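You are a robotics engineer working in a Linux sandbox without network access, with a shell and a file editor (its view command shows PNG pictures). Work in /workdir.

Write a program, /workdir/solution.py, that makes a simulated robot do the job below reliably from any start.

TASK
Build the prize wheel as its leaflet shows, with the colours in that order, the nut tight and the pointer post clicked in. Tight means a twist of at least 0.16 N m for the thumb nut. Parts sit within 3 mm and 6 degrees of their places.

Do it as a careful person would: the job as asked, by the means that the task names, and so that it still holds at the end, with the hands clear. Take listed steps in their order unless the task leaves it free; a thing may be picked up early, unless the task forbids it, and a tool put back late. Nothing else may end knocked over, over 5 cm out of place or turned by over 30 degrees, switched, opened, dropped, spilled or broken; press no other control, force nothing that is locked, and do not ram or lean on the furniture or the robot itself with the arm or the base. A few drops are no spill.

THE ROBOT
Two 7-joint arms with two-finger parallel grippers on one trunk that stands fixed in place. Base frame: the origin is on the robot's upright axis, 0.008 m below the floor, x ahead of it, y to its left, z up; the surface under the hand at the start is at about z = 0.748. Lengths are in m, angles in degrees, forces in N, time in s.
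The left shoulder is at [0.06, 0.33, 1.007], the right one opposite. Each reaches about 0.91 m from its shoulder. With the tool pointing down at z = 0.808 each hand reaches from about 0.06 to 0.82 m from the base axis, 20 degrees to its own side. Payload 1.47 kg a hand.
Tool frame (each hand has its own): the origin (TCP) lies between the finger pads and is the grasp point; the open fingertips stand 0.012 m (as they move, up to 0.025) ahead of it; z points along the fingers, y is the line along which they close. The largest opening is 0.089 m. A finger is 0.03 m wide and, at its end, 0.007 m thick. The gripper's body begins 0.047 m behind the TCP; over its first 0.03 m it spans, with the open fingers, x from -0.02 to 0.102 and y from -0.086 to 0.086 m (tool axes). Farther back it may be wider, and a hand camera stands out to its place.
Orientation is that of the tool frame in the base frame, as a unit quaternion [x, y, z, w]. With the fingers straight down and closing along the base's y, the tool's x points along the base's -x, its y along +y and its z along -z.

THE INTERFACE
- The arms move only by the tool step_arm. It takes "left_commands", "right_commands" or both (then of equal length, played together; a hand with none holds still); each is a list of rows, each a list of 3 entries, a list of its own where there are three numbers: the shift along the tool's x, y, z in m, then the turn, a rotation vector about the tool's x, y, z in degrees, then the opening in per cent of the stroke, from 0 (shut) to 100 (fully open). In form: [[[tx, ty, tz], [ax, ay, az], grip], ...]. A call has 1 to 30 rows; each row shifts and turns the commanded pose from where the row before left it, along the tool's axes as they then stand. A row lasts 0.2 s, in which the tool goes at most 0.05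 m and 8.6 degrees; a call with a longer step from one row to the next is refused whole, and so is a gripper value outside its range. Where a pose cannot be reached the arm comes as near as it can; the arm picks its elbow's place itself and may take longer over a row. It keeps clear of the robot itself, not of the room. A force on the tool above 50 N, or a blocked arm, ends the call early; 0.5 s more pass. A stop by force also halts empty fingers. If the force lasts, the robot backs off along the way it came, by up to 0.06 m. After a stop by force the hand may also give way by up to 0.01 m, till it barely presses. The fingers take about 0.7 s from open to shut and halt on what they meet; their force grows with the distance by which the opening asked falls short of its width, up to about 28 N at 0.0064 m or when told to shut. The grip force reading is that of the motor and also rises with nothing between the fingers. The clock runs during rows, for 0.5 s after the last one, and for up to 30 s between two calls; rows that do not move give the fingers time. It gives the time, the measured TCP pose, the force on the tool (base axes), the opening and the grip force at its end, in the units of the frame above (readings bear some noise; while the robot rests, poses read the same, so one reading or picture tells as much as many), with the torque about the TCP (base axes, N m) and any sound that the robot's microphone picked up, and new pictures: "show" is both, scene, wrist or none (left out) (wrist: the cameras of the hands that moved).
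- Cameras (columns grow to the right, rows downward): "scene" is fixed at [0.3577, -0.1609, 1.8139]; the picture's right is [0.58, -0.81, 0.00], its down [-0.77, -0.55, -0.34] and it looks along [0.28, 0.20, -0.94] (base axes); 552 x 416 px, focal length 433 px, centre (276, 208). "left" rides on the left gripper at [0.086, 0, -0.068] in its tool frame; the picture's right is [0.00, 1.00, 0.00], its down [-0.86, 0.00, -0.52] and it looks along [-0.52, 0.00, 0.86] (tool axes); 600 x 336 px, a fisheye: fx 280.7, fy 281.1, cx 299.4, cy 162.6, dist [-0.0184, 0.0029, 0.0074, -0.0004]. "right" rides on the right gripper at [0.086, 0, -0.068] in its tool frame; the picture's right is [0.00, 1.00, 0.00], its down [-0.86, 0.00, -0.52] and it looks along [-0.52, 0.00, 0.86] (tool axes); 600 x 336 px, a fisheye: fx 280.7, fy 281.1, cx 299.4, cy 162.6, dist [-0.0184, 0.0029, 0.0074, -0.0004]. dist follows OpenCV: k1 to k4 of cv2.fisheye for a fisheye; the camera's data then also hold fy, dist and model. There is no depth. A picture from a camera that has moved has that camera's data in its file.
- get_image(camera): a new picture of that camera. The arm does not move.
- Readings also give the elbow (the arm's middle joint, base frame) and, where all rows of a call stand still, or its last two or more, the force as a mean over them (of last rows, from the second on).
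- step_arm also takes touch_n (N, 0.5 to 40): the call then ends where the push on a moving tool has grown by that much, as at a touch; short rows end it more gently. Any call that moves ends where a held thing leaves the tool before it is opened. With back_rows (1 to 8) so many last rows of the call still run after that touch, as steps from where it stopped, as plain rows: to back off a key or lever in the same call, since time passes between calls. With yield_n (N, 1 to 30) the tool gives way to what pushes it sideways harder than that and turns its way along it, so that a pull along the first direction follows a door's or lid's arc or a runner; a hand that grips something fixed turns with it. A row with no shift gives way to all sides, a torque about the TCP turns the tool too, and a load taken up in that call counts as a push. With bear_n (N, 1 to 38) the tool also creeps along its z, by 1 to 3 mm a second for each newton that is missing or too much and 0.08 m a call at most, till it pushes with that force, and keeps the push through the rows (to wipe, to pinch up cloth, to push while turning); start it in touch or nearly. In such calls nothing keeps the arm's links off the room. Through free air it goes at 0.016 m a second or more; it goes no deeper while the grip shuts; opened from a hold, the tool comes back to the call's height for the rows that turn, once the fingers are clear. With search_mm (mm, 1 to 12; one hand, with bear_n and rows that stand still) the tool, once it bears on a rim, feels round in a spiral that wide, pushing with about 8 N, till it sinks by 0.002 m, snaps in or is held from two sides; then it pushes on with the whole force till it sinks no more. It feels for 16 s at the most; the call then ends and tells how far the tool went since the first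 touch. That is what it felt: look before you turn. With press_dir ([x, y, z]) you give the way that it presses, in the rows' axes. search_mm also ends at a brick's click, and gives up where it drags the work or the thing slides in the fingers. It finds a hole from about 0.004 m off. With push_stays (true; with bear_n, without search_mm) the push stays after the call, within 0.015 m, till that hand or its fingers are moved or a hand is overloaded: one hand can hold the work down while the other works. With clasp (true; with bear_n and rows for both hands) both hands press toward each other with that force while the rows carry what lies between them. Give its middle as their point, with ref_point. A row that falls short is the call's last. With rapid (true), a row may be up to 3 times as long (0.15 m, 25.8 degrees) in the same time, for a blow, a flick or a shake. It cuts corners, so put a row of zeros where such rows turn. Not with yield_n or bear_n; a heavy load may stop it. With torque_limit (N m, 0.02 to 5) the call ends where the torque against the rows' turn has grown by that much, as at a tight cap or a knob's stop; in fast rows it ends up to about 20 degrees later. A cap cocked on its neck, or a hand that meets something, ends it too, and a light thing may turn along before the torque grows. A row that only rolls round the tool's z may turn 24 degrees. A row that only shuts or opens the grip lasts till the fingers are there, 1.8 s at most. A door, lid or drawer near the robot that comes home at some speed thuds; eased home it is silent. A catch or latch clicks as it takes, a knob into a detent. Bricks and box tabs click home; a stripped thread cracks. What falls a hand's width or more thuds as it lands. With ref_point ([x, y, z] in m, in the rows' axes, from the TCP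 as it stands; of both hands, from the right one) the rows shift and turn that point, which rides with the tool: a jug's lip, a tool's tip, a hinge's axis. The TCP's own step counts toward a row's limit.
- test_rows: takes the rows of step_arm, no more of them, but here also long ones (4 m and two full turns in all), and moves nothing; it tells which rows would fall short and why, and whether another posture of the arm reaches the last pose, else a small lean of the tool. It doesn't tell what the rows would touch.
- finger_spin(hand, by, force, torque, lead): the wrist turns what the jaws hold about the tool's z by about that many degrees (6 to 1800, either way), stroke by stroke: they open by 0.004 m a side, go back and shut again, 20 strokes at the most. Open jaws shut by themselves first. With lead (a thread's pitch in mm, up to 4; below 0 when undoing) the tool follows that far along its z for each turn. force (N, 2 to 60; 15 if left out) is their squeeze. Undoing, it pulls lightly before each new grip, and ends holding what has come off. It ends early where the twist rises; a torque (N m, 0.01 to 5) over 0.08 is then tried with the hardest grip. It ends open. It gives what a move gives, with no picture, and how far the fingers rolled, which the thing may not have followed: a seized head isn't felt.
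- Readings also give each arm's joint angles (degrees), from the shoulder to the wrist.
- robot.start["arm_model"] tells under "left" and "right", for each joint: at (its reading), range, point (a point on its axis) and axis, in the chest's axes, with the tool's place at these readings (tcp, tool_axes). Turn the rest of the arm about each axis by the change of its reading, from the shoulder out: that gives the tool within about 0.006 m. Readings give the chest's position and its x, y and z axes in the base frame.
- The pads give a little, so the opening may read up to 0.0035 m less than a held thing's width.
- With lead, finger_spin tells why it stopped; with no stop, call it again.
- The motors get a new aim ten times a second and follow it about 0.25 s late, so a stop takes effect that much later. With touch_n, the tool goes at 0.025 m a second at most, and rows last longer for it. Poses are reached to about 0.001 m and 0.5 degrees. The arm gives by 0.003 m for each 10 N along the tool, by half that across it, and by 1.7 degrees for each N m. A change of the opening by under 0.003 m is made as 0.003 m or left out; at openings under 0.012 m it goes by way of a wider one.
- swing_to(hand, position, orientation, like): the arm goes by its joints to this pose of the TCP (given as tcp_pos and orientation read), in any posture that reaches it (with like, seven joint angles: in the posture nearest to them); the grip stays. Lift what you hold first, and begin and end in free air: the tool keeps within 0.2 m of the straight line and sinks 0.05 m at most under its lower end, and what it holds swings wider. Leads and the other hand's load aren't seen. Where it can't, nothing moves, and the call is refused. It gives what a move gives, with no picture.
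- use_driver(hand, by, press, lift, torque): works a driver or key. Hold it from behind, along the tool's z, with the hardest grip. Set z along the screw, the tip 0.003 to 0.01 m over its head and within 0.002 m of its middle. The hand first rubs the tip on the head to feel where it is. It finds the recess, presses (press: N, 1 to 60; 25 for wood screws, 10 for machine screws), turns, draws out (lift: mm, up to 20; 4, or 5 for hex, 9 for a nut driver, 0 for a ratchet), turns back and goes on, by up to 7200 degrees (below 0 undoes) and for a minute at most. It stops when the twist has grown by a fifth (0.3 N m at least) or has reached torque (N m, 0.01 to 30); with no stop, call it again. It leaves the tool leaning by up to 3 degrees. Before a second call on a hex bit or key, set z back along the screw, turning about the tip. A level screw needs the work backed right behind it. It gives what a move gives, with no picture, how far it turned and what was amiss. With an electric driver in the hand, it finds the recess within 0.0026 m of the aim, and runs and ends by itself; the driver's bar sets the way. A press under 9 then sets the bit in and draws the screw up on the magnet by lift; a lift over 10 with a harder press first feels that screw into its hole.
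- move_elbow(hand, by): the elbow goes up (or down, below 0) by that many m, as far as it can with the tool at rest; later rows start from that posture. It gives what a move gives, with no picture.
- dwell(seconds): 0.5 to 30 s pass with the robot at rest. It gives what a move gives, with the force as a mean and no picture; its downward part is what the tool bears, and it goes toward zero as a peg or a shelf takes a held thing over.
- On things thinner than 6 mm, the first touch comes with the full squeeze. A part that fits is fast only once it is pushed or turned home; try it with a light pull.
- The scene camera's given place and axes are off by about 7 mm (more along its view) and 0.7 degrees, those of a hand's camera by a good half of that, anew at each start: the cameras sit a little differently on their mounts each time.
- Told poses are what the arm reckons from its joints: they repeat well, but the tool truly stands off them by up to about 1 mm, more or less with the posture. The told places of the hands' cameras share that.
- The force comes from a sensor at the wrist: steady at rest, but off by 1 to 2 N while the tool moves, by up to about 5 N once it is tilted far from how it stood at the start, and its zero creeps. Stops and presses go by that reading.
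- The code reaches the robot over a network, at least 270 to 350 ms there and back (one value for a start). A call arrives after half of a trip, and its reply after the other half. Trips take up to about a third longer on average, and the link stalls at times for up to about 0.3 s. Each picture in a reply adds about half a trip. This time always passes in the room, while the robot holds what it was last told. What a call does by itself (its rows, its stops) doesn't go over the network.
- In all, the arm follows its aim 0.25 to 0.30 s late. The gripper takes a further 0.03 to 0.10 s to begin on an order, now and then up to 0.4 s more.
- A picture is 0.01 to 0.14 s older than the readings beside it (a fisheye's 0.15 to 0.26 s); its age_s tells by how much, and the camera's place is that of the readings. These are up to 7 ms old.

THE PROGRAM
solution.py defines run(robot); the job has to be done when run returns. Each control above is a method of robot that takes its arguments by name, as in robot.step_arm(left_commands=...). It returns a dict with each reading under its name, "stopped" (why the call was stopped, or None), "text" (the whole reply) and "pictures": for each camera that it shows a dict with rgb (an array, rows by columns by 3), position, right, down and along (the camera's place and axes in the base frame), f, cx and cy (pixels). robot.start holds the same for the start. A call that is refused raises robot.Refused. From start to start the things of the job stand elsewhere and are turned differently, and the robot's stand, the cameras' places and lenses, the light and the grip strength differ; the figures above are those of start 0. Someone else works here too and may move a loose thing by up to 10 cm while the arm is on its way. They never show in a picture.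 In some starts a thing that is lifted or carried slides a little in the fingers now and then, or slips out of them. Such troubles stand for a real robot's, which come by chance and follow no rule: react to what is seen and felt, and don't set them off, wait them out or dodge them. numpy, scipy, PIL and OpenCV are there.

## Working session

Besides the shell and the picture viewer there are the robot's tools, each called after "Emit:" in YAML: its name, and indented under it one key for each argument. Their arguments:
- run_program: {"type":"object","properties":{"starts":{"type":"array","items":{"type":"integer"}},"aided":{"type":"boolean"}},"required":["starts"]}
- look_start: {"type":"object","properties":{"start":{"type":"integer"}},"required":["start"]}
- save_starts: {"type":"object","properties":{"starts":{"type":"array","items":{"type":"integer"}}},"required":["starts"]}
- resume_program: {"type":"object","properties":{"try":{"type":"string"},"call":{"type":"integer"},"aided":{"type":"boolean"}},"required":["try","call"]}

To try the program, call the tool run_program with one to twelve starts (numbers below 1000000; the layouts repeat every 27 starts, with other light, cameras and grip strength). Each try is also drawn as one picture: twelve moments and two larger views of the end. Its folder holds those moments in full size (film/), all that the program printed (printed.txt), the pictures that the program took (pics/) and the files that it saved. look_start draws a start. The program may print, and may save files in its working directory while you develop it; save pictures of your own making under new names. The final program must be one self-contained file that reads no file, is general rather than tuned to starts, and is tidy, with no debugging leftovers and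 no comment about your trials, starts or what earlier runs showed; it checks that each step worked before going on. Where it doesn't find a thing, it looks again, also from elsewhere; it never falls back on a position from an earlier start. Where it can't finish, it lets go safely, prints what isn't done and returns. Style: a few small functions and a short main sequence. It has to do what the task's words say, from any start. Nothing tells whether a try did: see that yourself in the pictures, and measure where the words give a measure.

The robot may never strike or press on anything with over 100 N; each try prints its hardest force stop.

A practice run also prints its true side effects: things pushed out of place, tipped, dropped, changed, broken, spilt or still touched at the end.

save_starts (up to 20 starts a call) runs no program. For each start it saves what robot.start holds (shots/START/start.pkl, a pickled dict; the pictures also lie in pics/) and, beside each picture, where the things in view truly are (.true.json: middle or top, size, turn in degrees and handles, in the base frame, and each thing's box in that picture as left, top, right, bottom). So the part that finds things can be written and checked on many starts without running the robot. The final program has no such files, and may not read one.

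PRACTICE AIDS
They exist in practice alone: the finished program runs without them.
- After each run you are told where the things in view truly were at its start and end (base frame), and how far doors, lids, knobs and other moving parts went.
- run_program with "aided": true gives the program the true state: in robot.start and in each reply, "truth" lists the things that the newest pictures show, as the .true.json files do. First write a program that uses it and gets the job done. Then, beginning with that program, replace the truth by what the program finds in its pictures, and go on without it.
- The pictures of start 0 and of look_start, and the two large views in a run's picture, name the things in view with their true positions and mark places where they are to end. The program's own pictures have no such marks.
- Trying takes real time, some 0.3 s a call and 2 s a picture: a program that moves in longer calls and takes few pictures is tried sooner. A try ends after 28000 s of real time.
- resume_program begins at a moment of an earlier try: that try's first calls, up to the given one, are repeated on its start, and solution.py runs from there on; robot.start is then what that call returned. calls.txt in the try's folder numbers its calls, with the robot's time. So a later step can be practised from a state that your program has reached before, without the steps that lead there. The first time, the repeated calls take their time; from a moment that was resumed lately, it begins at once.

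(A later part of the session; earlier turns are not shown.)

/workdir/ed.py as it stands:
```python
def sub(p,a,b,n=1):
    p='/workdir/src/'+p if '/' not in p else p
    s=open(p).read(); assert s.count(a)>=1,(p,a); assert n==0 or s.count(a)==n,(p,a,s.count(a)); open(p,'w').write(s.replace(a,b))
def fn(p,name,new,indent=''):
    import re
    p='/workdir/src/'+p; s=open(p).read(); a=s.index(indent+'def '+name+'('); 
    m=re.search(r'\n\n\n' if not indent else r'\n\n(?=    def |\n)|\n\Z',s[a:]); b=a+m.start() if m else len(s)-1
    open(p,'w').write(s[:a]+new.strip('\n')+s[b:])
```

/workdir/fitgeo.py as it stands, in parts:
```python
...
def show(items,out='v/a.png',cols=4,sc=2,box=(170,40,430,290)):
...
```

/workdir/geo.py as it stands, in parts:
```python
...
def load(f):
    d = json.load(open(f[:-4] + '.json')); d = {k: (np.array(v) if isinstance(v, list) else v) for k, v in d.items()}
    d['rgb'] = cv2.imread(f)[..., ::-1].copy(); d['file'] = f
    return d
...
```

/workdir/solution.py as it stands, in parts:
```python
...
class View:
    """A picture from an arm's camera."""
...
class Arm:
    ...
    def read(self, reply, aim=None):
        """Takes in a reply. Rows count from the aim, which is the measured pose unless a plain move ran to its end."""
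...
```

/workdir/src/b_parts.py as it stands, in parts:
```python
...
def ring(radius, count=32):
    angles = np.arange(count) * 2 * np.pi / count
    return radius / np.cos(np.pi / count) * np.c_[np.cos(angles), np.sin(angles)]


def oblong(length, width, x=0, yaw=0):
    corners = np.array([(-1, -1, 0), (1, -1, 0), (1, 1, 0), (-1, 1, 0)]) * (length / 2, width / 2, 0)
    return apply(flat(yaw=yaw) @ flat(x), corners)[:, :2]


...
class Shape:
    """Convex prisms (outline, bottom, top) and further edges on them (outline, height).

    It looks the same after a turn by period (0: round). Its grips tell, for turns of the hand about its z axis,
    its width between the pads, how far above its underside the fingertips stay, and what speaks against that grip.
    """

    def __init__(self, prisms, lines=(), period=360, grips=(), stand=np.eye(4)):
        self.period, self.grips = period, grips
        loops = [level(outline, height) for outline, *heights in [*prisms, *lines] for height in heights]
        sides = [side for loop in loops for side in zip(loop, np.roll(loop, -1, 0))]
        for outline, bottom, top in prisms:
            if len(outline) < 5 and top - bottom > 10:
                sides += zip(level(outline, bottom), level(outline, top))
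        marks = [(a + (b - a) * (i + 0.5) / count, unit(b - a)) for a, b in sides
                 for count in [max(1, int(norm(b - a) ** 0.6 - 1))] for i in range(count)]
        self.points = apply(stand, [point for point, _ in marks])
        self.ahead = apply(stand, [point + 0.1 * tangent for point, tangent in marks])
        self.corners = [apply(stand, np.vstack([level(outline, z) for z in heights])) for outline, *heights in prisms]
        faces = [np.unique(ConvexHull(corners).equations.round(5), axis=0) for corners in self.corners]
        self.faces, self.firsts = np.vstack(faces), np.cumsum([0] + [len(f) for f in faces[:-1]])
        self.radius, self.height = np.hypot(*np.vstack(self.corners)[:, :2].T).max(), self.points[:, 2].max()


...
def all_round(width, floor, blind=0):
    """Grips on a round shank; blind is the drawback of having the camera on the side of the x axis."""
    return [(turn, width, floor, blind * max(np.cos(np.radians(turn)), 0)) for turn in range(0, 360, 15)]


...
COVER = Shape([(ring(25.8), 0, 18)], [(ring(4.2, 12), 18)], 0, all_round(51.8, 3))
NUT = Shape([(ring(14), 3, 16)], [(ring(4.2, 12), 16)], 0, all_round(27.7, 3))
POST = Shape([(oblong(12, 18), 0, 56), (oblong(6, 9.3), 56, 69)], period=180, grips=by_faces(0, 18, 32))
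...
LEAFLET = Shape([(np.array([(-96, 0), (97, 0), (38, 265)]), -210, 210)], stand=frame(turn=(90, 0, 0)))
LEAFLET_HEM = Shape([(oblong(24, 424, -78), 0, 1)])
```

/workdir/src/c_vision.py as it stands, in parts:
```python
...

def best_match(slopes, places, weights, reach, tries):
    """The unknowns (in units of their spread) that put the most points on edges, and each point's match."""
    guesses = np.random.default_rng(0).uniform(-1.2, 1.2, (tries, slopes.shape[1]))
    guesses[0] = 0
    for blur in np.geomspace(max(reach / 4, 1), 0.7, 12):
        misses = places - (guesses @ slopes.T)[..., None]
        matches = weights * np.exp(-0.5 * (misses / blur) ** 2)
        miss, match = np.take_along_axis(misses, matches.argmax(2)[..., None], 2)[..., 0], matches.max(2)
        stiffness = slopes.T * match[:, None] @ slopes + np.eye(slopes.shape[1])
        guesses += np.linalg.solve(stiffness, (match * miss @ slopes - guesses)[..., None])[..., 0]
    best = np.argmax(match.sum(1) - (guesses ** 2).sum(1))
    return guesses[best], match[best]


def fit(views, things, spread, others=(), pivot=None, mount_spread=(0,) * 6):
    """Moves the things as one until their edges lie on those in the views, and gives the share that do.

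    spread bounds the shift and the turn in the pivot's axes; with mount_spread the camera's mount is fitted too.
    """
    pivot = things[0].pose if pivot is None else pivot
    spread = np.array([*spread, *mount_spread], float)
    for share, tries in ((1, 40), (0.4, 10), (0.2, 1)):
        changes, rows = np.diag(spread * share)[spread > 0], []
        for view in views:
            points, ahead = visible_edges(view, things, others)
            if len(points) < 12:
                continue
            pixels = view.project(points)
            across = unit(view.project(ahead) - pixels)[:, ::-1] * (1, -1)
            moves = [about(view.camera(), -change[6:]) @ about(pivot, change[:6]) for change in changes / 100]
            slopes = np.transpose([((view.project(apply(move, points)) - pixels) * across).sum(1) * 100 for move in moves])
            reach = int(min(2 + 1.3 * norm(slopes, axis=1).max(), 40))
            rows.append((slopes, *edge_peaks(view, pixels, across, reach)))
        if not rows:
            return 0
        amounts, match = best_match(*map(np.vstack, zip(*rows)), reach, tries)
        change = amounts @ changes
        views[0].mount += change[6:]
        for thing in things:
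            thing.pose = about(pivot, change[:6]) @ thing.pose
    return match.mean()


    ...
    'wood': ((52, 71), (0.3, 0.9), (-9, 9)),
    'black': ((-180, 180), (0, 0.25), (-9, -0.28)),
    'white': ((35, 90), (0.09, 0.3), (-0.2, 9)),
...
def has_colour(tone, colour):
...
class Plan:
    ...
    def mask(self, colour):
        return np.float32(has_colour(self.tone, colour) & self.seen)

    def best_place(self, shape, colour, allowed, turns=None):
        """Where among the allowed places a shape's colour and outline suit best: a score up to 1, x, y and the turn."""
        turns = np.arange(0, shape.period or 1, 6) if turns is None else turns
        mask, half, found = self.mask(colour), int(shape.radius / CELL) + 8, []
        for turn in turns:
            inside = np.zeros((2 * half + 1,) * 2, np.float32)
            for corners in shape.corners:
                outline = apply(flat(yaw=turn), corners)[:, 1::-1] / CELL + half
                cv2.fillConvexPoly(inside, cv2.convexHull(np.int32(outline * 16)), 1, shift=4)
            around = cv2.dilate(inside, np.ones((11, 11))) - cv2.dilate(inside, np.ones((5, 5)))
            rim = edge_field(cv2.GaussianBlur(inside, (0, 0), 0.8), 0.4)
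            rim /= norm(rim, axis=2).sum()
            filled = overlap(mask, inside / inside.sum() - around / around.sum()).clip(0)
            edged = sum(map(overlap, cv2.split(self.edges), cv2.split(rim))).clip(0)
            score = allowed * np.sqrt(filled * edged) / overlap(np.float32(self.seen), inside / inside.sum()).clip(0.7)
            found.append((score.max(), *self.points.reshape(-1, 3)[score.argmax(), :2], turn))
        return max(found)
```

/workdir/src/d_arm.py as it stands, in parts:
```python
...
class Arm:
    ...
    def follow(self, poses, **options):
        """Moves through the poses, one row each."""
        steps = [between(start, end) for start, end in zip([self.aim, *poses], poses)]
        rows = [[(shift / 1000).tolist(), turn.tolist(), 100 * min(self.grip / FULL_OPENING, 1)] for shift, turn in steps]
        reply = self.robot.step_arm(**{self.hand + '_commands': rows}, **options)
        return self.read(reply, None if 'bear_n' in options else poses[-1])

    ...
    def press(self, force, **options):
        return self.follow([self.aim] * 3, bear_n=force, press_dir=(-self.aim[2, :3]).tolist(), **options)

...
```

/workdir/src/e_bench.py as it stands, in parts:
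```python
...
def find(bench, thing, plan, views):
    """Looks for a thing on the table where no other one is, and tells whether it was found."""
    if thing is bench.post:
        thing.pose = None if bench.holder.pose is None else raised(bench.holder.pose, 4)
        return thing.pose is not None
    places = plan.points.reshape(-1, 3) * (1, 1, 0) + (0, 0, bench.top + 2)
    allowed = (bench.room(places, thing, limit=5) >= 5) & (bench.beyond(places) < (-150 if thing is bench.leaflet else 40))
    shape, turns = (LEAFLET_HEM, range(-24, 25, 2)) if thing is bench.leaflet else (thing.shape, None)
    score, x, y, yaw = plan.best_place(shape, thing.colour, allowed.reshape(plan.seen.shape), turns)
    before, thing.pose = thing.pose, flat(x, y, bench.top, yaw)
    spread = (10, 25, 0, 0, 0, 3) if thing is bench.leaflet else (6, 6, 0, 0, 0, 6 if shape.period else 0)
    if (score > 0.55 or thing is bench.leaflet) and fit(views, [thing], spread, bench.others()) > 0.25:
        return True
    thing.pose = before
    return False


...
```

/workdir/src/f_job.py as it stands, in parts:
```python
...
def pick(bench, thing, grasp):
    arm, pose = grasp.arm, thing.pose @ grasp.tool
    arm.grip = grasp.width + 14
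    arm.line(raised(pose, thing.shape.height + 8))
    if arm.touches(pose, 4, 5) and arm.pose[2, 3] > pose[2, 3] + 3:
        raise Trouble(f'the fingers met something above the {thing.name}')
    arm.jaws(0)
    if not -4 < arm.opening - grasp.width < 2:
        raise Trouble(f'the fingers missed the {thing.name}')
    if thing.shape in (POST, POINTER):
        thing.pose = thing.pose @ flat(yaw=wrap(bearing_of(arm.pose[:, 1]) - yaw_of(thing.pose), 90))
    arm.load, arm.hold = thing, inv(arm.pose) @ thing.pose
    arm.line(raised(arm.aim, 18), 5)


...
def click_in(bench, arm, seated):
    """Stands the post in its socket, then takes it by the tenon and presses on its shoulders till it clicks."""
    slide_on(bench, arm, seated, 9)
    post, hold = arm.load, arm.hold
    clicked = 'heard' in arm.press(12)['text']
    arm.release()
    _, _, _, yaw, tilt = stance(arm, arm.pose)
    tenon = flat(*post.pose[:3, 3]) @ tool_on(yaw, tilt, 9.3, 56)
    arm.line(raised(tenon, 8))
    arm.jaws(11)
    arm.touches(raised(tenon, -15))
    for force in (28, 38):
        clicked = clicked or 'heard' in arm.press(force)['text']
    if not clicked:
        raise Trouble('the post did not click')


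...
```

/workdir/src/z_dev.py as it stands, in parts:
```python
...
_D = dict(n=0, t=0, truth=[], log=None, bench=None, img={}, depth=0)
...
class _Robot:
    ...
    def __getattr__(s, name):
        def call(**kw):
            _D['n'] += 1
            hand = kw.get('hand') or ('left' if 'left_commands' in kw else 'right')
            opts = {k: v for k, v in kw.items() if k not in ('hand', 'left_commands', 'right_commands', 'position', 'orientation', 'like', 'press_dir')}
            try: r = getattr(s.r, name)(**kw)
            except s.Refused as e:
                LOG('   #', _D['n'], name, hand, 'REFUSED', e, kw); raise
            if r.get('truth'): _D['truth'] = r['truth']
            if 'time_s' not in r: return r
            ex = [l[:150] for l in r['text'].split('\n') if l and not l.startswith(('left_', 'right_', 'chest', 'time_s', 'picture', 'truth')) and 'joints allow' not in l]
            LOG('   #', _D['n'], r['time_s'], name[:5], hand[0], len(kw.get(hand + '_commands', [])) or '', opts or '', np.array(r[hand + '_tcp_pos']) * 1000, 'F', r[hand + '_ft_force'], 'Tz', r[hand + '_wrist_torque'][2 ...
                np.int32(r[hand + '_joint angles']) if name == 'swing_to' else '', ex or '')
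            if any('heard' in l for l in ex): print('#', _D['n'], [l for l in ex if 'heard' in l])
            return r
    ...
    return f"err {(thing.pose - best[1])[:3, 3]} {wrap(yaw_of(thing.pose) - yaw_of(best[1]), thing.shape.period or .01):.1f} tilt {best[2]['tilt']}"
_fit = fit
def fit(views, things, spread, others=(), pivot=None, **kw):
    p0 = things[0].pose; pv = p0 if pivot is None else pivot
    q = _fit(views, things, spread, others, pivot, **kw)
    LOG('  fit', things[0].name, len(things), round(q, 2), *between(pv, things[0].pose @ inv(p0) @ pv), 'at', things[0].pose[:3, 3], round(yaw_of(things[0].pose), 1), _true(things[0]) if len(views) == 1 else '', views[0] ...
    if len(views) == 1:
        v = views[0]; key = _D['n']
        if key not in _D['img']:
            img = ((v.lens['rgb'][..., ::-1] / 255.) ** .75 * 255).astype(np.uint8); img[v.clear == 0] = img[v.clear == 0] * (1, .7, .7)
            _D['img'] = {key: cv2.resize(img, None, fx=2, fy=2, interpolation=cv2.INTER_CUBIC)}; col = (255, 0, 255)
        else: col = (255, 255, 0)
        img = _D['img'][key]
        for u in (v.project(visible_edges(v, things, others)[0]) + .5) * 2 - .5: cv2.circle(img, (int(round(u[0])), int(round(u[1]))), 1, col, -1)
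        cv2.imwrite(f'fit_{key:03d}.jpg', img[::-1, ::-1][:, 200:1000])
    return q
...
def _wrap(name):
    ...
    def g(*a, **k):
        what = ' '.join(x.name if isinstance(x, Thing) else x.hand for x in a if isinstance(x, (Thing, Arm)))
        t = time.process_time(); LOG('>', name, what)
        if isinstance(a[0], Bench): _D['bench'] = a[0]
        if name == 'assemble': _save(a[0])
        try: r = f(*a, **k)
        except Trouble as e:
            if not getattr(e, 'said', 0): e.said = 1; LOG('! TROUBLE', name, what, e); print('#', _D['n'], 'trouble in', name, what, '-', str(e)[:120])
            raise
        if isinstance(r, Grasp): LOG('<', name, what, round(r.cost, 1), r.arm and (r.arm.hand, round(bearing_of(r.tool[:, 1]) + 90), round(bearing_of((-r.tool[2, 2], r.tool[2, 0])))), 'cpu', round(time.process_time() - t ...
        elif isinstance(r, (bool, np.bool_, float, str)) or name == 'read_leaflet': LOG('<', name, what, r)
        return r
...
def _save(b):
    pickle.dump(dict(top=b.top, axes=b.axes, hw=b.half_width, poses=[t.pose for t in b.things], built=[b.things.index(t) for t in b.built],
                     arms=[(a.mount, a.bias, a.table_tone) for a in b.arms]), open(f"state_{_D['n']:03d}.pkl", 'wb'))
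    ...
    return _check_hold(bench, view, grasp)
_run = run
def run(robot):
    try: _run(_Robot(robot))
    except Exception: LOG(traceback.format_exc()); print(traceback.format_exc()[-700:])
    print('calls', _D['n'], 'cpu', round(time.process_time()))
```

View /workdir/v/a.png

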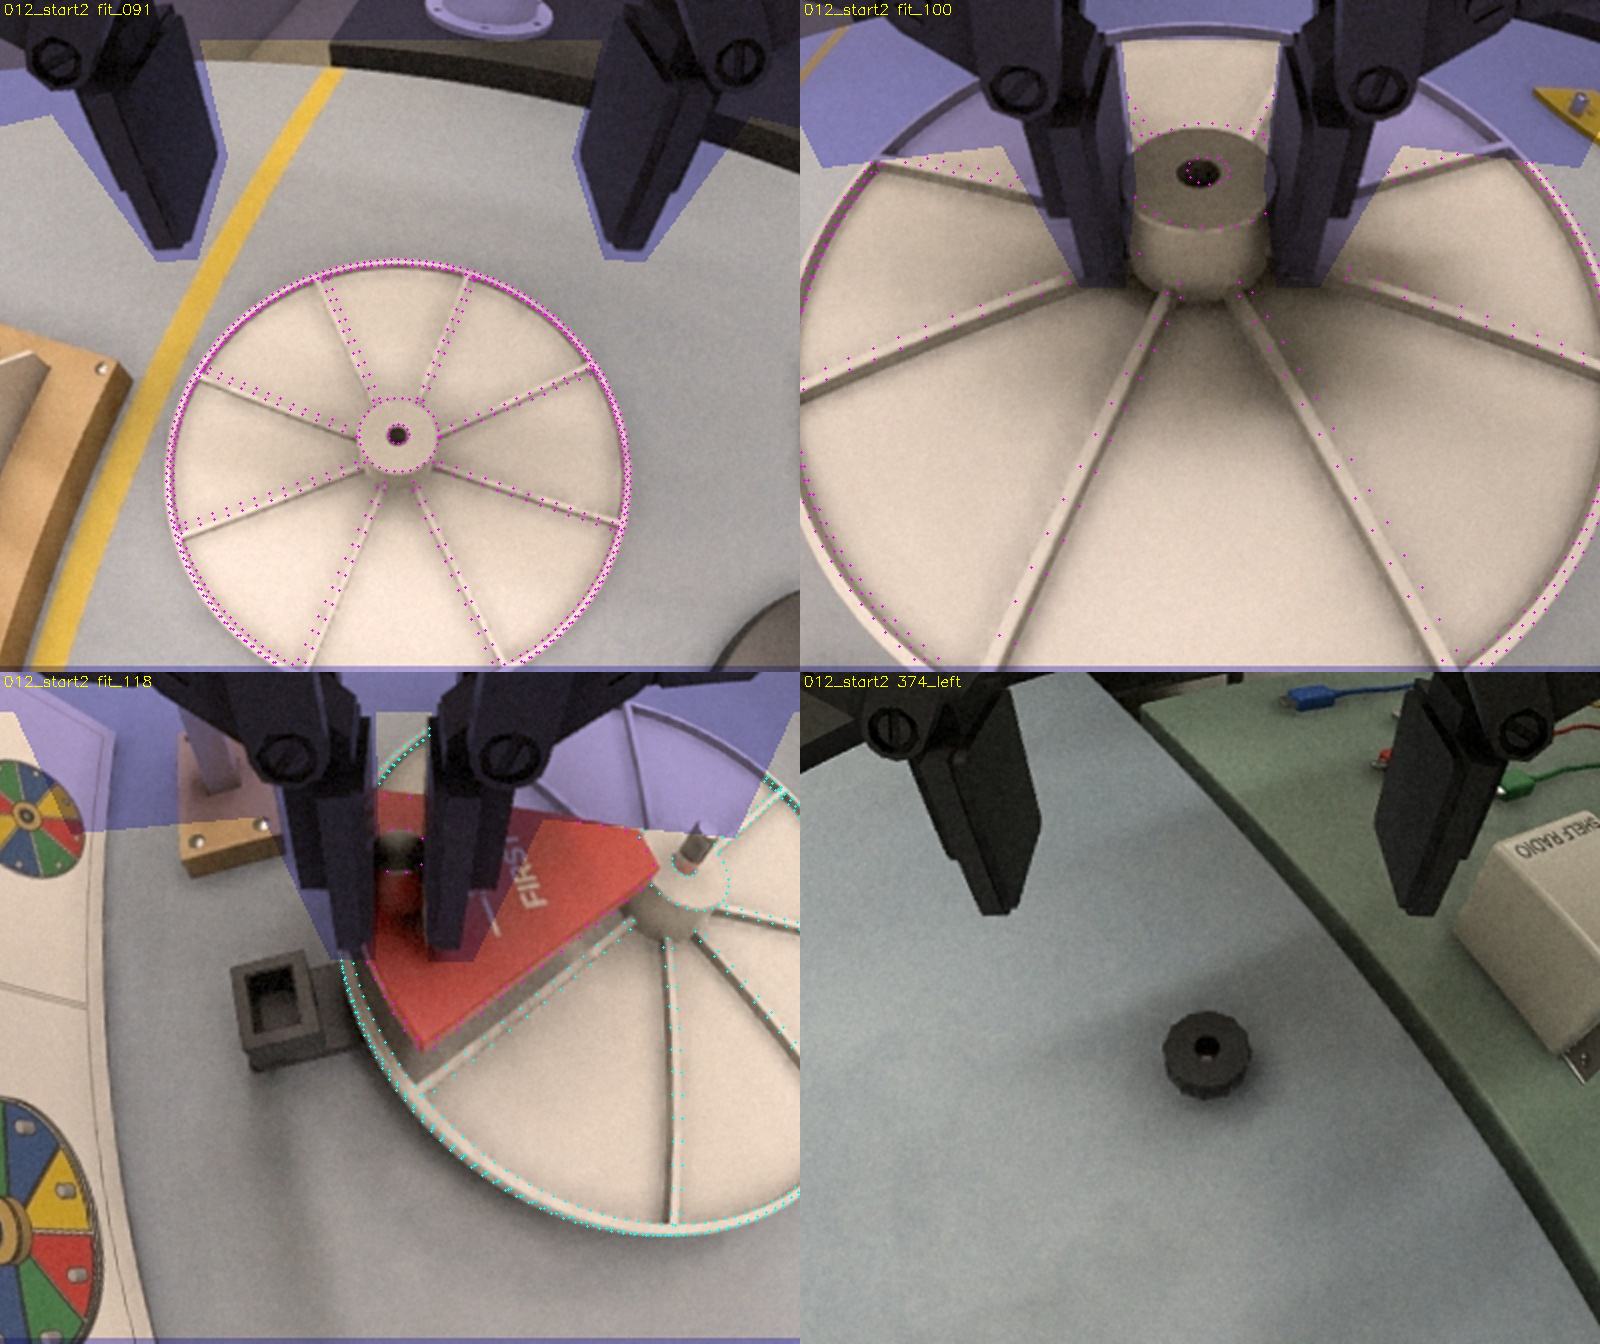

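```bash
cd /workdir && python - <<'E'
from ed import *
sub('b_parts.py','''"""Convex prisms (outline, bottom, top) and further edges on them (outline, height).''','''"""Convex prisms (outline, bottom, top), further edges (outline, heights), and fillers: prisms whose edges don't show.''')
sub('b_parts.py','grips=(), stand=np.eye(4))','grips=(), fillers=(), stand=np.eye(4))')
sub('b_parts.py','for z in heights])) for outline, *heights in prisms]','for z in heights])) for outline, *heights in [*prisms, *fillers]]')
s=open('src/b_parts.py').read(); a=s.index('DISC = '); b=s.index('WEDGE = ')
s=s[:a]+'''DISC = Shape([(ring(16), 5, 27)] + [(oblong(86, 3, 59, 22.5 + 45 * k), 5, 9) for k in range(8)],
             [(ring(104.8, 60), 0, 9), (ring(101.7, 60), 5, 9), (ring(4.2, 12), 27)], 45, all_round(32, 11.5),
             [(ring(104.8, 60), 0, 5)] + [(oblong(3.1, 11.5, 103.25, 3 + 6 * k), 0, 9) for k in range(60)])
'''+s[b:]; open('src/b_parts.py','w').write(s)
sub('b_parts.py','oblong(24, 424, -78)','oblong(24, 424, -85)')
sub('c_vision.py',"""        return np.float32(has_colour(self.tone, colour) & self.seen)""","""        \"\"\"Where the colour is; black counts by its depth, so that it stands out from a shadow too.\"\"\"
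        return np.float32(has_colour(self.tone, colour) * self.seen * (-2 * self.tone.mean(2) if colour == 'black' else 1))""")
sub('c_vision.py',"(0, 0.25), (-9, -0.28))","(0, 0.25), (-9, 0))")
sub('c_vision.py',"around / around.sum()).clip(0)","around / around.sum()).clip(0, 1)")
sub('c_vision.py',"for share, tries in ((1, 40), (0.4, 10), (0.2, 1)):","for share in (1, 0.5, 0.25):")
sub('c_vision.py',"zip(*rows)), reach, tries)","zip(*rows)), reach)")
sub('c_vision.py',"def best_match(slopes, places, weights, reach, tries):","def best_match(slopes, places, weights, reach):")
sub('c_vision.py',"(tries, slopes.shape[1]))","(40, slopes.shape[1]))")
sub('c_vision.py',"max(reach / 4, 1), 0.7, 12","max(reach / 6, 0.7), 0.7, 10")
sub('e_bench.py',"6 if shape.period else 0)","{0: 0, 45: 20}.get(shape.period, 6))")
sub('f_job.py',"-4 < arm.opening","-6 < arm.opening")
sub('z_dev.py',"_run = run\n","""_RESUME = None
if _RESUME:
    _S = pickle.loads(_RESUME); _todo = _S['built'][1:]; _assemble = assemble
    def survey(b):
        b.top, b.axes, b.half_width = _S['top'], _S['axes'], _S['hw']
        for t, p in zip(b.things, _S['poses']): t.pose = p
        for a, v in zip(b.arms, _S['arms']): a.mount, a.bias, a.table_tone = v
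        _D['n'] = _S['n']
    def read_leaflet(b): return _S.get('colours') or ['red', 'yellow', 'blue', 'green'] * 2
    def assemble(b, *a, **k):
        if _todo: b.built.append(b.things[_todo.pop(0)])
        else: _assemble(b, *a, **k)
_run = run
""")
sub('z_dev.py',"pickle.dump(dict(top=b.top,","pickle.dump(dict(colours=_D.get('colours'), top=b.top,")
sub('z_dev.py',"        if isinstance(r, Grasp)","        if name == 'read_leaflet': _D['colours'] = r\n        if isinstance(r, Grasp)")
sub('z_dev.py',"    p0 = things[0].pose; pv","""    if len(views) == 1 and _D['bench']:
        b = _D['bench']; _D.setdefault('fits', []).append(dict(n=_D['n'], pic=_D['pics'], arm=views[0].state, things=[b.things.index(t) for t in things], poses=[t.pose for t in b.things],
                                                               spread=spread, others=[b.things.index(t) for t in others], pivot=pivot, truth=_D['truth'], top=b.top))
    p0 = things[0].pose; pv""")
sub('z_dev.py',"            if r.get('truth')","            _D['pics'] = _D.get('pics', 0) + len(r.get('pictures') or ())\n            if r.get('truth')")
sub('z_dev.py',"_fit = fit\n","""_view_init = View.__init__
def _vi(self, picture, arm):
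    _view_init(self, picture, arm); self.state = dict(mount=arm.mount.copy(), bias=arm.bias.copy(), pose=arm.pose, opening=arm.opening, hand=arm.hand, lens={k: v for k, v in picture.items() if k != 'rgb'})
View.__init__ = _vi
_fit = fit
""")
sub('z_dev.py',"    print('calls'","    pickle.dump(_D.get('fits'), open('fits.pkl', 'wb'))\n    print('calls'")
E
cat > mk.sh <<'E'
#!/bin/bash
# mk.sh [final | runs/X/state_N.pkl]
cd /workdir; cat src/[a-y]_*.py > solution.py; [ "$1" = final ] || cat src/z_dev.py >> solution.py
python - "$1" <<'P'
import sys,ast,pickle,re
s=open('/workdir/solution.py').read(); a=sys.argv[1]
if a.endswith('.pkl'):
    d=pickle.load(open(a,'rb')); d['n']=int(re.search(r'state_(\d+)',a)[1]); s=s.replace('_RESUME = None','_RESUME = %r'%pickle.dumps(d)); open('/workdir/solution.py','w').write(s)
ast.parse(s); print(s.count('\n'),'lines')
P
E
cat > lg.sh <<'E'
#!/bin/bash
# lg.sh run from [to]
L=$(ls -d /workdir/runs/$1*/ | tail -1)log.txt
sed -n "/$2/,/${3:-ZZZZ}/p" $L | grep -v "^   #.* swing [lr] .*\] *$\|^> \|  place" | sed 's/; the commanded pose.*//; s/; the comm.*//; s/the force on the tool changed by as much as was asked/TOUCH/; s/ (\(left\|right\) hand)//; s/the \(left\|right\) tool went since the first touch/went/; s/ step_//; s/stopped in //; s/^   //' | tr -d "'{}\"" | tr -s ' ' | cut -c1-${W:-190}
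E
chmod +x lg.sh; ls runs/012_start2/state*; sed -n '326,331p' runs/012_start2/calls.txt; ./mk.sh $(ls runs/012_start2/state* | tail -1)
```

```text
runs/012_start2/state_067.pkl
runs/012_start2/state_084.pkl
runs/012_start2/state_107.pkl
runs/012_start2/state_124.pkl
runs/012_start2/state_142.pkl
runs/012_start2/state_163.pkl
runs/012_start2/state_179.pkl
runs/012_start2/state_199.pkl
runs/012_start2/state_222.pkl
runs/012_start2/state_264.pkl
runs/012_start2/state_306.pkl
runs/012_start2/state_328.pkl
326 647.8 s step_arm
327 649.4 s step_arm
328 650.7 s step_arm
329 653.4 s swing_to
330 654.8 s swing_to
331 657.1 s step_arm
1067 lines
```

Emit:
resume_program:
  try: "012_start2"
  call: 328
  aided: true

```text
start 2: the program ran to its end; ended at 693 s after 23 calls; force stops 0; side effects: pw nut is still touched; picture: runs/013_start2/film.png
truly, at the start (base frame, m): spindle foot middle [0.662, -0.101, 0.782], turned -92.0 degrees; thrust bearing middle [0.771, 0.002, 0.752], turned 87.0 degrees; ribbed disc middle [0.515, -0.326, 0.761], turned 104.0 degrees; red prize wedge middle [0.674, 0.18, 0.76], turned -77.0 degrees; yellow prize wedge middle [0.459, -0.083, 0.76], turned -73.0 degrees; blue prize wedge middle [0.519, 0.082, 0.76], turned -105.0 degrees; green prize wedge middle [0.694, 0.342, 0.76], turned 166.0 degrees; red prize wedge middle [0.64, 0.078, 0.76], turned -97.0 degrees; yellow prize wedge middle [0.399, 0.209, 0.76], turned -145.0 degrees; blue prize wedge middle [0.891, 0.237, 0.76], turned -18.0 degrees; green prize wedge middle [0.563, 0.184, 0.76], turned -9.0 degrees; hub cover middle [0.786, 0.067, 0.756], turned 89.0 degrees; red pointer middle [0.748, -0.393, 0.755], turned 74.0 degrees; thumb nut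 middle [0.607, 0.296, 0.755], turned 160.0 degrees; pointer post middle [0.762, -0.215, 0.786], turned -92.0 degrees; yellow plug middle [0.453, 0.564, 0.754], turned 178.0 degrees
truly, at the end (base frame, m): spindle foot middle [0.662, -0.101, 0.782], turned -92.0 degrees; ribbed disc middle [0.632, -0.099, 0.787], turned 91.0 degrees; red prize wedge middle [0.572, -0.1, 0.791], turned 91.0 degrees; yellow prize wedge middle [0.674, -0.056, 0.791], turned -44.0 degrees; blue prize wedge middle [0.631, -0.038, 0.791], turned 1.0 degrees; green prize wedge middle [0.675, -0.141, 0.791], turned -134.0 degrees; red prize wedge middle [0.693, -0.098, 0.791], turned -89.0 degrees; yellow prize wedge middle [0.589, -0.143, 0.791], turned 136.0 degrees; blue prize wedge middle [0.633, -0.16, 0.791], turned -179.0 degrees; green prize wedge middle [0.588, -0.057, 0.791], turned 45.0 degrees; hub cover middle [0.632, -0.1, 0.795], turned 90.0 degrees; red pointer middle [0.748, -0.393, 0.755], turned 74.0 degrees; thumb nut middle [0.499, 0.0, 0.756], turned 161.0 degrees; pointer post middle [0.762, -0.215, 0.786], turned -92.0 degrees; blue plug middle [0.406, 0.497, 0.753], turned 178.0 degrees; red plug middle [0.494, 0.498, 0.754], turned 178.0 degrees
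# 351 trouble in pick nut - the fingers missed the nut
Not done: the fingers missed the nut
calls 351 cpu 1
```

```bash
cd /workdir; ./lg.sh 013 assemble
```

```text
< best_grasp nut inf None cpu 0.0
< best_grasp nut 2.3 (left, -30, 0) cpu 0.2
# 331 655.5 l 2 show: wrist [606.3 296.2 860.7] F [-0.1, -0.1, -0.1] Tz -0.01 w 78.0 
 fit nut 1 0.66 [ 2.8 -0.7 0. ] [0. 0. 0.] at [606.6 295.7 747.9] 0.0 err [-0.4 -0.3 0.9] -0.0 tilt 0 
< locate nut True
# 332 657.7 l 5 [607. 295.1 799.7] F [0.2, -0.1, 0.2] Tz -0.01 w 42.0 
# 333 659.9 l 7 touch_n: 5 [607.3 294.9 776.2] F [-0.1, 0.0, 0.0] Tz -0.02 w 42.0 
# 334 661.2 l 1 [607.1 294.9 776. ] F [-0.1, 0.0, -0.1] Tz -0.02 w 29.2 
# 335 662.8 l 4 [607. 295.1 793.6] F [0.1, 0.0, -0.3] Tz -0.02 w 29.2 
# 339 669.2 l 8 touch_n: 3 [500.4 -0.8 775.9] F [0.0, -0.2, 0.4] Tz -0.01 w 29.2 [row 8: TOUCH
# 340 670.5 l 1 [500.3 -0.7 775.9] F [0.0, -0.1, 0.1] Tz -0.01 w 41.1 
# 341 672.1 l 4 [500.1 -0.6 821. ] F [0.1, -0.1, 0.0] Tz -0.02 w 41.1 
< best_grasp nut 10.2 (right, 30, 0) cpu 0.3
# 348 686.6 r 2 show: wrist [499.3 0.1 860.3] F [0.4, -0.4, -0.3] Tz -0.01 w 78.0 
 fit nut 1 0.71 [2.8 1.9 0. ] [0. 0. 0.] at [498.6 -0.2 747.9] 0.0 err [-0.4 -0.2 0.9] -0.0 tilt 0 
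< locate nut True
# 349 688.7 r 5 [498.6 0.5 799.1] F [0.3, -0.4, -0.4] Tz -0.02 w 42.0 
# 350 690.9 r 7 touch_n: 5 [499. -0.4 775.7] F [0.2, -0.5, -0.5] Tz -0.01 w 42.0 
# 351 692.4 r 1 [498.9 -0.4 775.8] F [0.1, -0.3, -0.3] Tz -0.01 w 29.9 
! TROUBLE pick nut the fingers missed the nut
```

```bash
cd /workdir && python - <<'E'
from ed import *
sub('b_parts.py','NUT = Shape([(ring(14), 3, 16)], [(ring(4.2, 12), 16)], 0, all_round(27.7, 3))','NUT = Shape([(ring(14.3), 3, 16)], [(ring(4.2, 12), 16)], 0, all_round(29, 3))')
sub('f_job.py','grasp.width < 2:','grasp.width < 3:')
E
./mk.sh runs/012_start2/state_328.pkl
```

```text
1067 lines
```

Emit:
resume_program:
  try: "012_start2"
  call: 328
  aided: true

```text
start 2: the program ran to its end; ended at 908 s after 63 calls; force stops 0; side effects: pw post is still touched; picture: runs/014_start2/film.png
truly, at the start (base frame, m): spindle foot middle [0.662, -0.101, 0.782], turned -92.0 degrees; thrust bearing middle [0.771, 0.002, 0.752], turned 87.0 degrees; ribbed disc middle [0.515, -0.326, 0.761], turned 104.0 degrees; red prize wedge middle [0.674, 0.18, 0.76], turned -77.0 degrees; yellow prize wedge middle [0.459, -0.083, 0.76], turned -73.0 degrees; blue prize wedge middle [0.519, 0.082, 0.76], turned -105.0 degrees; green prize wedge middle [0.694, 0.342, 0.76], turned 166.0 degrees; red prize wedge middle [0.64, 0.078, 0.76], turned -97.0 degrees; yellow prize wedge middle [0.399, 0.209, 0.76], turned -145.0 degrees; blue prize wedge middle [0.891, 0.237, 0.76], turned -18.0 degrees; green prize wedge middle [0.563, 0.184, 0.76], turned -9.0 degrees; hub cover middle [0.786, 0.067, 0.756], turned 89.0 degrees; red pointer middle [0.748, -0.393, 0.755], turned 74.0 degrees; thumb nut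 middle [0.607, 0.296, 0.755], turned 160.0 degrees; pointer post middle [0.762, -0.215, 0.786], turned -92.0 degrees; yellow plug middle [0.453, 0.564, 0.754], turned 178.0 degrees
truly, at the end (base frame, m): spindle foot middle [0.662, -0.101, 0.782], turned -92.0 degrees; ribbed disc middle [0.632, -0.099, 0.787], turned 91.0 degrees; red prize wedge middle [0.572, -0.101, 0.791], turned 91.0 degrees; yellow prize wedge middle [0.674, -0.056, 0.791], turned -44.0 degrees; blue prize wedge middle [0.631, -0.038, 0.791], turned 1.0 degrees; green prize wedge middle [0.675, -0.141, 0.791], turned -134.0 degrees; red prize wedge middle [0.693, -0.098, 0.791], turned -89.0 degrees; yellow prize wedge middle [0.589, -0.143, 0.791], turned 136.0 degrees; blue prize wedge middle [0.633, -0.16, 0.791], turned -179.0 degrees; green prize wedge middle [0.588, -0.057, 0.791], turned 45.0 degrees; hub cover middle [0.632, -0.1, 0.795], turned 90.0 degrees; red pointer middle [0.748, -0.393, 0.755], turned 74.0 degrees; thumb nut middle [0.632, -0.099, 0.813], turned -68.0 degrees; pointer post middle [0.76, -0.104, 0.791], turned -92.0 degrees; prize wheel leaflet middle [0.921, -0.082, 0.88], turned -92.0 degrees; blue plug middle [0.406, 0.497, 0.753], turned 178.0 degrees
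# 391 trouble in click_in right - the post did not click
Not done: the post did not click
calls 391 cpu 2
```

```bash
cd /workdir && ./lg.sh 014 "< fetch nut"
```

```text
< fetch nut disc 10.1 (right, 30, 0) cpu 0.8
# 357 705.2 r 2 show: wrist [631.3 -98.6 868. ] F [0.2, -0.6, -0.8] Tz -0.01 w 29.9 
 free nut 0.56 [-4.9 -0.2 -4.6] [-0. 2.4 0. ] hold [ 0.2 0.1 28. ]
 fit nut 1 0.46 [ 0.2 -0.4 0. ] [-0. 0. 0.] at [631.8 -98.8 840. ] 1.1 err [-0.2 -0.8 0. ] -0.0 tilt 0 
 fit disc 10 0.55 [ 1.2 -0.3 0. ] [0. 0. 0.9] at [632.6 -99.1 773.9] 2.0 err [ 0.6 -0.1 0.9] 1.0 tilt 0 
# 358 706.9 r 3 [632.4 -99.5 850.7] F [0.3, -0.3, -0.7] Tz -0.01 w 29.9 
# 359 708.0 r 1 [632.2 -98.8 860.1] F [0.4, -0.4, -0.6] Tz -0.02 w 29.9 
# 363 716.9 r 11 touch_n: 3 [632.7 -99.4 841.3] F [0.1, -0.4, -0.2] Tz 0.0 w 29.9 [row 11: TOUCH
# 364 720.5 r 14 bear_n: 4, torque_limit: 0.2 [631.1 -99.4 840.8] F [-5.7, -2.7, 4.8] Tz 0.02 w 29.6 
# 365 724.2 r 14 bear_n: 4, torque_limit: 0.2 [632. -98.5 840.3] F [-5.1, -0.7, 2.9] Tz 0.0 w 29.6 
# 366 725.5 r 7 touch_n: 3 [632. -98.6 840.3] F [-2.1, 1.1, 0.4] Tz -0.01 w 29.6 [row 3: TOUCH
# 367 726.8 r 1 [633.3 -99. 840.5] F [0.2, -0.3, -0.6] Tz -0.01 w 41.7 
# 368 787.1 finge r by: 1080, lead: 1.25, torque: 0.22 [631.3 -98.8 837.8] F [0.3, -0.4, -0.3] Tz -0.01 w 44.9 [fingers rolled: 940.0, strokes: 6]
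# 369 846.9 finge r by: 1080, lead: 1.25, torque: 0.22 [632. -99.5 834.5] F [0.3, -0.5, -0.3] Tz -0.01 w 44.4 [fingers rolled: 900.0, strokes: 6]
# 370 867.5 finge r by: 1080, lead: 1.25, torque: 0.22 [632.4 -99. 834.9] F [0.5, -0.5, -0.4] Tz -0.01 w 44.9 [fingers rolled: 20.0, strokes: 2, stopped: the twist at the wrist rose to the t
# 371 869.2 r 4 [632.1 -99.3 865.1] F [0.2, -0.6, -0.6] Tz -0.02 w 41.7 
# 372 870.6 r 3 [631.8 -98.9 919.5] F [0.3, -0.6, -0.5] Tz -0.02 w 88.4 
# 373 871.9 r 2 show: wrist [632.1 -98.8 919.7] F [0.2, -0.6, -0.4] Tz -0.01 w 88.4 
 fit disc 10 0.63 [-0.9 0.1 0. ] [ 0. 0. -0.8] at [631.7 -99.1 773.9] 1.2 err [-0.3 -0.1 0.9] 0.2 tilt 0 
 fit nut 1 0.56 [-0.7 0. 0. ] [0. 0. 0.] at [631.9 -99.1 805.4] 2.0 err [-0.1 -0.1 0.4] 0.0 tilt 0 
< sits right nut disc True
< best_grasp post 6.5 (right, 0, 10) cpu 0.0
# 375 875.0 r 2 show: wrist [ 758.2 -214.4 895.3] F [0.4, -0.5, -0.2] Tz 0.0 w 68.3 
 fit post 2 0.68 [-0.1 -0.6 0. ] [ 0. 0. -0.3] at [ 761.8 -214.9 751.9] -2.5 err [-0.2 0.1 0.9] -0.5 tilt 0 
 fit post 1 0.59 [ 0. -0.3 0. ] [0. 0. 1.9] at [ 761.8 -215.2 751.9] -0.7 err [-0.2 -0.2 0.9] 1.3 tilt 0 
< locate post True
# 376 876.8 r 1 [ 762.2 -215.1 888.1] F [0.5, -0.3, -0.3] Tz -0.01 w 31.6 
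# 377 881.6 r 20 touch_n: 5 [ 761.9 -215.5 810.9] F [0.4, -0.3, -0.2] Tz 0.0 w 31.6 
# 378 883.1 r 1 [ 761.9 -215.2 811. ] F [0.4, 0.3, 0.0] Tz -0.01 w 18.0 
# 379 884.8 r 4 [ 761.8 -215.7 829.2] F [0.4, -0.6, -0.7] Tz 0.0 w 18.0 
< fetch post foot 6.5 (right, 0, 10) cpu 0.1
# 381 888.9 r 2 show: wrist [ 757.6 -103.5 852.4] F [0.3, -0.5, -0.6] Tz -0.01 w 18.0 
 free post 0.74 [ 1. -1. 2.] [ 0. -0.5 1.5] hold [-10.3 -0.2 58.2]
 fit post 1 0.59 [-1. -0.7 0. ] [ 0. 0. -0.] at [ 756.3 -103.9 793.3] -2.3 err [-0.7 0.1 0.3] 0.7 tilt 1 
 fit foot 1 0.45 [ 0.9 -0.6 0. ] [0. 0. 0.1] at [632.5 -99.7 747.9] -2.2 err [0.8 0.2 0.9] -0.2 tilt 0 
# 382 890.6 r 3 [ 759. -104.3 835.6] F [0.3, -0.4, -0.7] Tz 0.0 w 18.0 
# 383 892.5 r 12 touch_n: 3 [ 759.2 -104.5 829.7] F [0.0, -1.0, -0.3] Tz 0.01 w 18.0 [row 6: TOUCH
# 384 897.0 r 3 bear_n: 4, search_mm: 3 [ 758.1 -104.1 816.4] F [0.4, -0.6, 0.1] Tz 0.0 w 18.0 [went: [-0.0012, 0.0003, -0.0133], row 3: it sank and bears again, or is held from two sides
# 385 898.4 r 3 bear_n: 12 [ 758.6 -104.1 816.2] F [-5.1, -2.4, 10.5] Tz 0.0 w 18.0 
# 386 900.5 r 1 [ 758.4 -104.2 816.1] F [0.5, -0.6, -0.4] Tz 0.0 w 29.9 
# 387 902.0 r 3 [ 757.6 -104.8 838.7] F [0.6, -0.2, -0.4] Tz -0.02 w 29.9 
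# 388 903.2 r 1 [ 757.8 -104.7 840.2] F [0.5, -0.1, 1.7] Tz 0.0 w 10.0 
# 389 904.6 r 12 touch_n: 3 [ 758. -104.6 839.6] F [0.4, -0.3, -0.4] Tz 0.0 w 10.9 [row 3: TOUCH
# 390 906.0 r 3 bear_n: 28 [ 759.7 -103.9 839.5] F [-6.2, -2.6, 18.7] Tz 0.01 w 11.6 
# 391 907.5 r 3 bear_n: 38 [ 759.7 -103.7 839.1] F [-14.6, -5.0, 34.7] Tz -0.04 w 12.1 
! TROUBLE click_in right the post did not click
```

```bash
cd /workdir && python - <<'E'
from ed import *
sub('d_arm.py','return self.follow([self.aim] * 3, bear_n','return self.follow([self.aim] * 10, bear_n')
sub('f_job.py',"arm.press(force)['text']","arm.press(force, yield_n=1.5)['text']")
sub('f_job.py',"arm.press(12)['text']","arm.press(12, yield_n=1.5)['text']")
E
ls runs/014_start2/state*; tail -2 runs/014_start2/calls.txt; ./mk.sh runs/014_start2/state_373.pkl
```

```text
runs/014_start2/state_328.pkl
runs/014_start2/state_373.pkl
390 906.0 s step_arm
391 907.5 s step_arm
1067 lines
```

Emit:
resume_program:
  try: "014_start2"
  call: 373
  aided: true

```text
start 2: the program ran to its end; ended at 1001 s after 60 calls; force stops 0; side effects: none; picture: runs/015_start2/film.png
truly, at the start (base frame, m): spindle foot middle [0.662, -0.101, 0.782], turned -92.0 degrees; thrust bearing middle [0.771, 0.002, 0.752], turned 87.0 degrees; ribbed disc middle [0.515, -0.326, 0.761], turned 104.0 degrees; red prize wedge middle [0.674, 0.18, 0.76], turned -77.0 degrees; yellow prize wedge middle [0.459, -0.083, 0.76], turned -73.0 degrees; blue prize wedge middle [0.519, 0.082, 0.76], turned -105.0 degrees; green prize wedge middle [0.694, 0.342, 0.76], turned 166.0 degrees; red prize wedge middle [0.64, 0.078, 0.76], turned -97.0 degrees; yellow prize wedge middle [0.399, 0.209, 0.76], turned -145.0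 degrees; blue prize wedge middle [0.891, 0.237, 0.76], turned -18.0 degrees; green prize wedge middle [0.563, 0.184, 0.76], turned -9.0 degrees; hub cover middle [0.786, 0.067, 0.756], turned 89.0 degrees; red pointer middle [0.748, -0.393, 0.755], turned 74.0 degrees; thumb nut middle [0.607, 0.296, 0.755], turned 160.0 degrees; pointer post middle [0.762, -0.215, 0.786], turned -92.0 degrees; yellow plug middle [0.453, 0.564, 0.754], turned 178.0 degrees
truly, at the end (base frame, m): spindle foot middle [0.661, -0.103, 0.782], turned -94.0 degrees; ribbed disc middle [0.631, -0.101, 0.787], turned 89.0 degrees; red prize wedge middle [0.571, -0.1, 0.791], turned 89.0 degrees; yellow prize wedge middle [0.674, -0.059, 0.791], turned -46.0 degrees; blue prize wedge middle [0.632, -0.04, 0.791], turned 0.0 degrees; green prize wedge middle [0.673, -0.144, 0.791], turned -136.0 degrees; red prize wedge middle [0.691, -0.102, 0.791], turned -91.0 degrees; yellow prize wedge middle [0.587, -0.143, 0.791], turned 134.0 degrees; blue prize wedge middle [0.63, -0.162, 0.791], turned 179.0 degrees; green prize wedge middle [0.588, -0.057, 0.791], turned 44.0 degrees; hub cover middle [0.631, -0.101, 0.795], turned 89.0 degrees; red pointer middle [0.737, -0.107, 0.82], turned -97.0 degrees; thumb nut middle [0.63, -0.101, 0.813], turned -70.0 degrees; pointer post middle [0.757, -0.11, 0.79], turned -94.0 degrees; blue plug middle [0.406, 0.497, 0.753], turned 178.0 degrees; yellow plug middle [0.453, 0.564, 0.754], turned 178.0 degrees
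# 390 ['heard: snap']
calls 433 cpu 2
```

```bash
cd /workdir && ./lg.sh 015 "< fetch post"
```

```text
< fetch post foot 6.5 (right, 0, 10) cpu 0.2
# 381 887.2 r 2 show: wrist [ 757. -103.7 852. ] F [0.3, -0.3, -0.7] Tz -0.01 w 18.0 
 free post 0.82 [ 0.5 -0.1 1. ] [ 0. -0.1 0. ] hold [-9.8 0.4 57.9]
 fit post 1 0.76 [-0.4 -0.2 0. ] [0. 0. 1.6] at [ 756.9 -104.1 793.3] -0.8 err [-0.1 -0.1 0.3] 2.2 tilt 0 
 fit foot 1 0.47 [ 0.7 -0.9 0. ] [0. 0. 0.1] at [ 632.3 -100. 747.9] -2.1 err [ 0.6 -0.1 0.9] -0.1 tilt 0 
# 382 888.9 r 3 [ 757.7 -104.4 834.5] F [0.4, -0.4, -0.6] Tz 0.0 w 18.0 
# 383 891.1 r 12 touch_n: 3 [ 758.2 -104.5 825.3] F [0.7, -0.6, -1.0] Tz 0.0 w 18.0 [row 7: TOUCH
# 384 909.3 r 10 bear_n: 4, search_mm: 3 [ 757.1 -105.8 815.9] F [1.9, -1.3, 2.3] Tz 0.01 w 18.0 [went: [-0.0014, -0.0014, 0.0001]]
# 385 912.2 r 10 bear_n: 12, yield_n: 1.5 [ 757.8 -105.5 815.8] F [0.8, -0.4, 11.4] Tz 0.0 w 18.0 
# 386 914.3 r 1 [ 757.3 -105.4 815.8] F [0.3, -0.4, -0.4] Tz 0.0 w 29.9 
# 387 915.7 r 3 [ 756.8 -105.6 837.2] F [0.3, -0.5, -0.5] Tz 0.0 w 29.9 
# 388 917.5 r 1 [ 757.1 -105.9 837.9] F [0.2, -0.2, -0.2] Tz 0.0 w 17.7 
# 389 918.9 r 12 touch_n: 3 [ 757.3 -105.9 837.9] F [0.4, -0.1, 0.3] Tz 0.0 w 17.7 [row 3: TOUCH
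# 390 921.7 r 10 bear_n: 28, yield_n: 1.5 [ 757.5 -104.5 836. ] F [-0.2, -0.6, 26.5] Tz 0.01 w 18.0 [heard: snap]
# 391 923.4 r 4 [ 755.6 -109.4 836.1] F [11.4, 0.4, -0.4] Tz -0.06 w 18.0 
# 392 924.8 r 3 [ 748.3 -106.7 892.9] F [0.0, -0.5, -0.8] Tz 0.0 w 88.4 
# 393 926.1 r 2 show: wrist [ 748.6 -106.8 893.3] F [0.3, -0.5, -0.4] Tz 0.0 w 88.4 
 fit foot 1 0.5 [-1.5 0.4 0. ] [ 0. 0. -2.5] at [630.8 -99.6 747.9] -4.6 err [0.1 1.3 0.9] -0.6 tilt 0 
 fit post 1 0.62 [-1.2 -5.1 0. ] [ 0. 0. -4.9] at [ 756.5 -109.8 755.9] -7.0 err [-0.5 0.2 -0.1] -3.0 tilt 0 
< sits right post foot True
< best_grasp pointer 35.9 (right, 270, 20) cpu 0.1
< best_grasp pointer 2.2 (right, 0, 0) cpu 0.1
# 396 930.6 r 2 show: wrist [ 729.2 -387.4 860.1] F [0.2, -0.4, -0.5] Tz -0.01 w 73.6 
 fit pointer 1 0.73 [ 1.5 -0.5 0. ] [0. 0. 2.] at [ 728.3 -388. 747.9] -16.0 err [-0.1 -0.6 0.9] -0.0 tilt 0 
< locate pointer True
# 397 932.9 r 5 [ 728.4 -387.6 799. ] F [0.4, -0.4, -0.3] Tz -0.01 w 37.6 
# 398 935.2 r 7 touch_n: 5 [ 728.7 -387.8 774.8] F [0.5, -0.7, -0.4] Tz -0.01 w 37.6 
# 399 936.6 r 1 [ 728.7 -387.8 774.8] F [0.5, -0.7, -0.3] Tz -0.02 w 24.0 
# 400 938.2 r 4 [ 728.3 -387.7 793.5] F [0.4, -0.5, -0.6] Tz -0.02 w 24.0 
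# 406 949.3 r 8 touch_n: 3 [480.4 10.8 774.7] F [0.5, -0.5, 0.2] Tz -0.02 w 24.0 [row 8: TOUCH
# 407 950.6 r 1 [479.7 10.2 774.8] F [0.5, -0.3, -0.3] Tz -0.01 w 36.4 
# 408 952.4 r 4 [480.4 9.8 819.8] F [0.3, -0.4, -0.3] Tz -0.02 w 36.4 
< best_grasp pointer 17.0 (right, 180, 10) cpu 0.1
# 411 959.8 r 2 show: wrist [483.7 10.2 862. ] F [0.4, -0.6, -0.5] Tz -0.04 w 74.5 
 fit pointer 1 0.74 [ 1.7 -0.4 0. ] [0. 0. 0.1] at [480.4 10.7 747.9] 0.1 err [ 0.7 -0.3 0.9] 0.1 tilt 0 
< locate pointer True
# 412 962.2 r 5 [479.4 10. 800.3] F [0.3, -0.6, -0.5] Tz -0.03 w 38.4 
# 413 964.4 r 7 touch_n: 5 [480. 10.5 777.1] F [0.6, -0.6, -0.2] Tz -0.03 w 38.4 
# 414 965.9 r 1 [480. 10.5 777.3] F [0.5, -0.7, -0.2] Tz -0.03 w 24.0 
# 415 967.5 r 4 [479.6 9.9 794.8] F [0.4, -0.7, -0.6] Tz -0.04 w 24.0 
< fetch pointer post 17.0 (right, 180, 10) cpu 1.2
# 423 980.8 r 2 show: wrist [ 756.6 -109.6 875.6] F [0.5, -0.5, -0.2] Tz -0.01 w 24.0 
 free pointer 0.56 [-1.7 -0.4 -2. ] [ 0. -1.1 1.5] hold [-5.5 0.1 28.9]
 fit pointer 1 0.51 [-0.3 -0.3 0. ] [-0. 0. 1.] at [ 756. -109.9 846.2] 173.8 err [-0.2 -0.5 0.2] 0.8 tilt 0 
 fit post 1 0.66 [0.3 0. 0. ] [0. 0. 1.] at [ 756.8 -109.8 755.9] -6.0 err [-0.2 0.2 -0.1] -2.0 tilt 0 
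# 424 982.4 r 3 [ 757.1 -109.4 858.8] F [0.4, -0.3, -0.3] Tz -0.01 w 24.0 
# 425 984.5 r 11 touch_n: 3 [ 757.1 -109.6 852.6] F [0.5, -0.8, -0.1] Tz 0.01 w 24.0 [row 6: TOUCH
# 426 988.4 r 10 bear_n: 4, search_mm: 3 [ 756.9 -109.9 841.4] F [0.8, -0.2, 0.9] Tz 0.0 w 24.0 [went: [-0.0004, -0.0003, -0.0113], row 10: it sank and bears again, or is held from two sides
# 427 989.8 r 1 [ 756.9 -109.8 841.3] F [0.5, -0.5, -0.1] Tz 0.01 w 36.4 
# 428 991.5 r 4 [ 756.7 -109.6 871.5] F [0.5, -0.4, -0.2] Tz 0.0 w 36.4 
# 429 993.1 r 3 [ 752.5 -108.8 926.2] F [0.4, -0.4, 0.0] Tz 0.0 w 88.4 
# 430 994.3 r 2 show: wrist [ 752.4 -108.9 926. ] F [0.5, -0.5, -0.4] Tz 0.0 w 88.4 
 fit post 1 0 [ 0. -0. 0.] [0. 0. 0.] at [ 756.8 -109.8 755.9] -6.0 err [-0.2 0.2 -0.1] -2.0 tilt 0 
 fit pointer 1 0.7 [-0.1 0. 0. ] [ 0. 0. -1.2] at [ 756.9 -109.8 811.9] 172.8 err [-0.2 -0.4 -0.1] -0.2 tilt 0 
< sits right pointer post True
```

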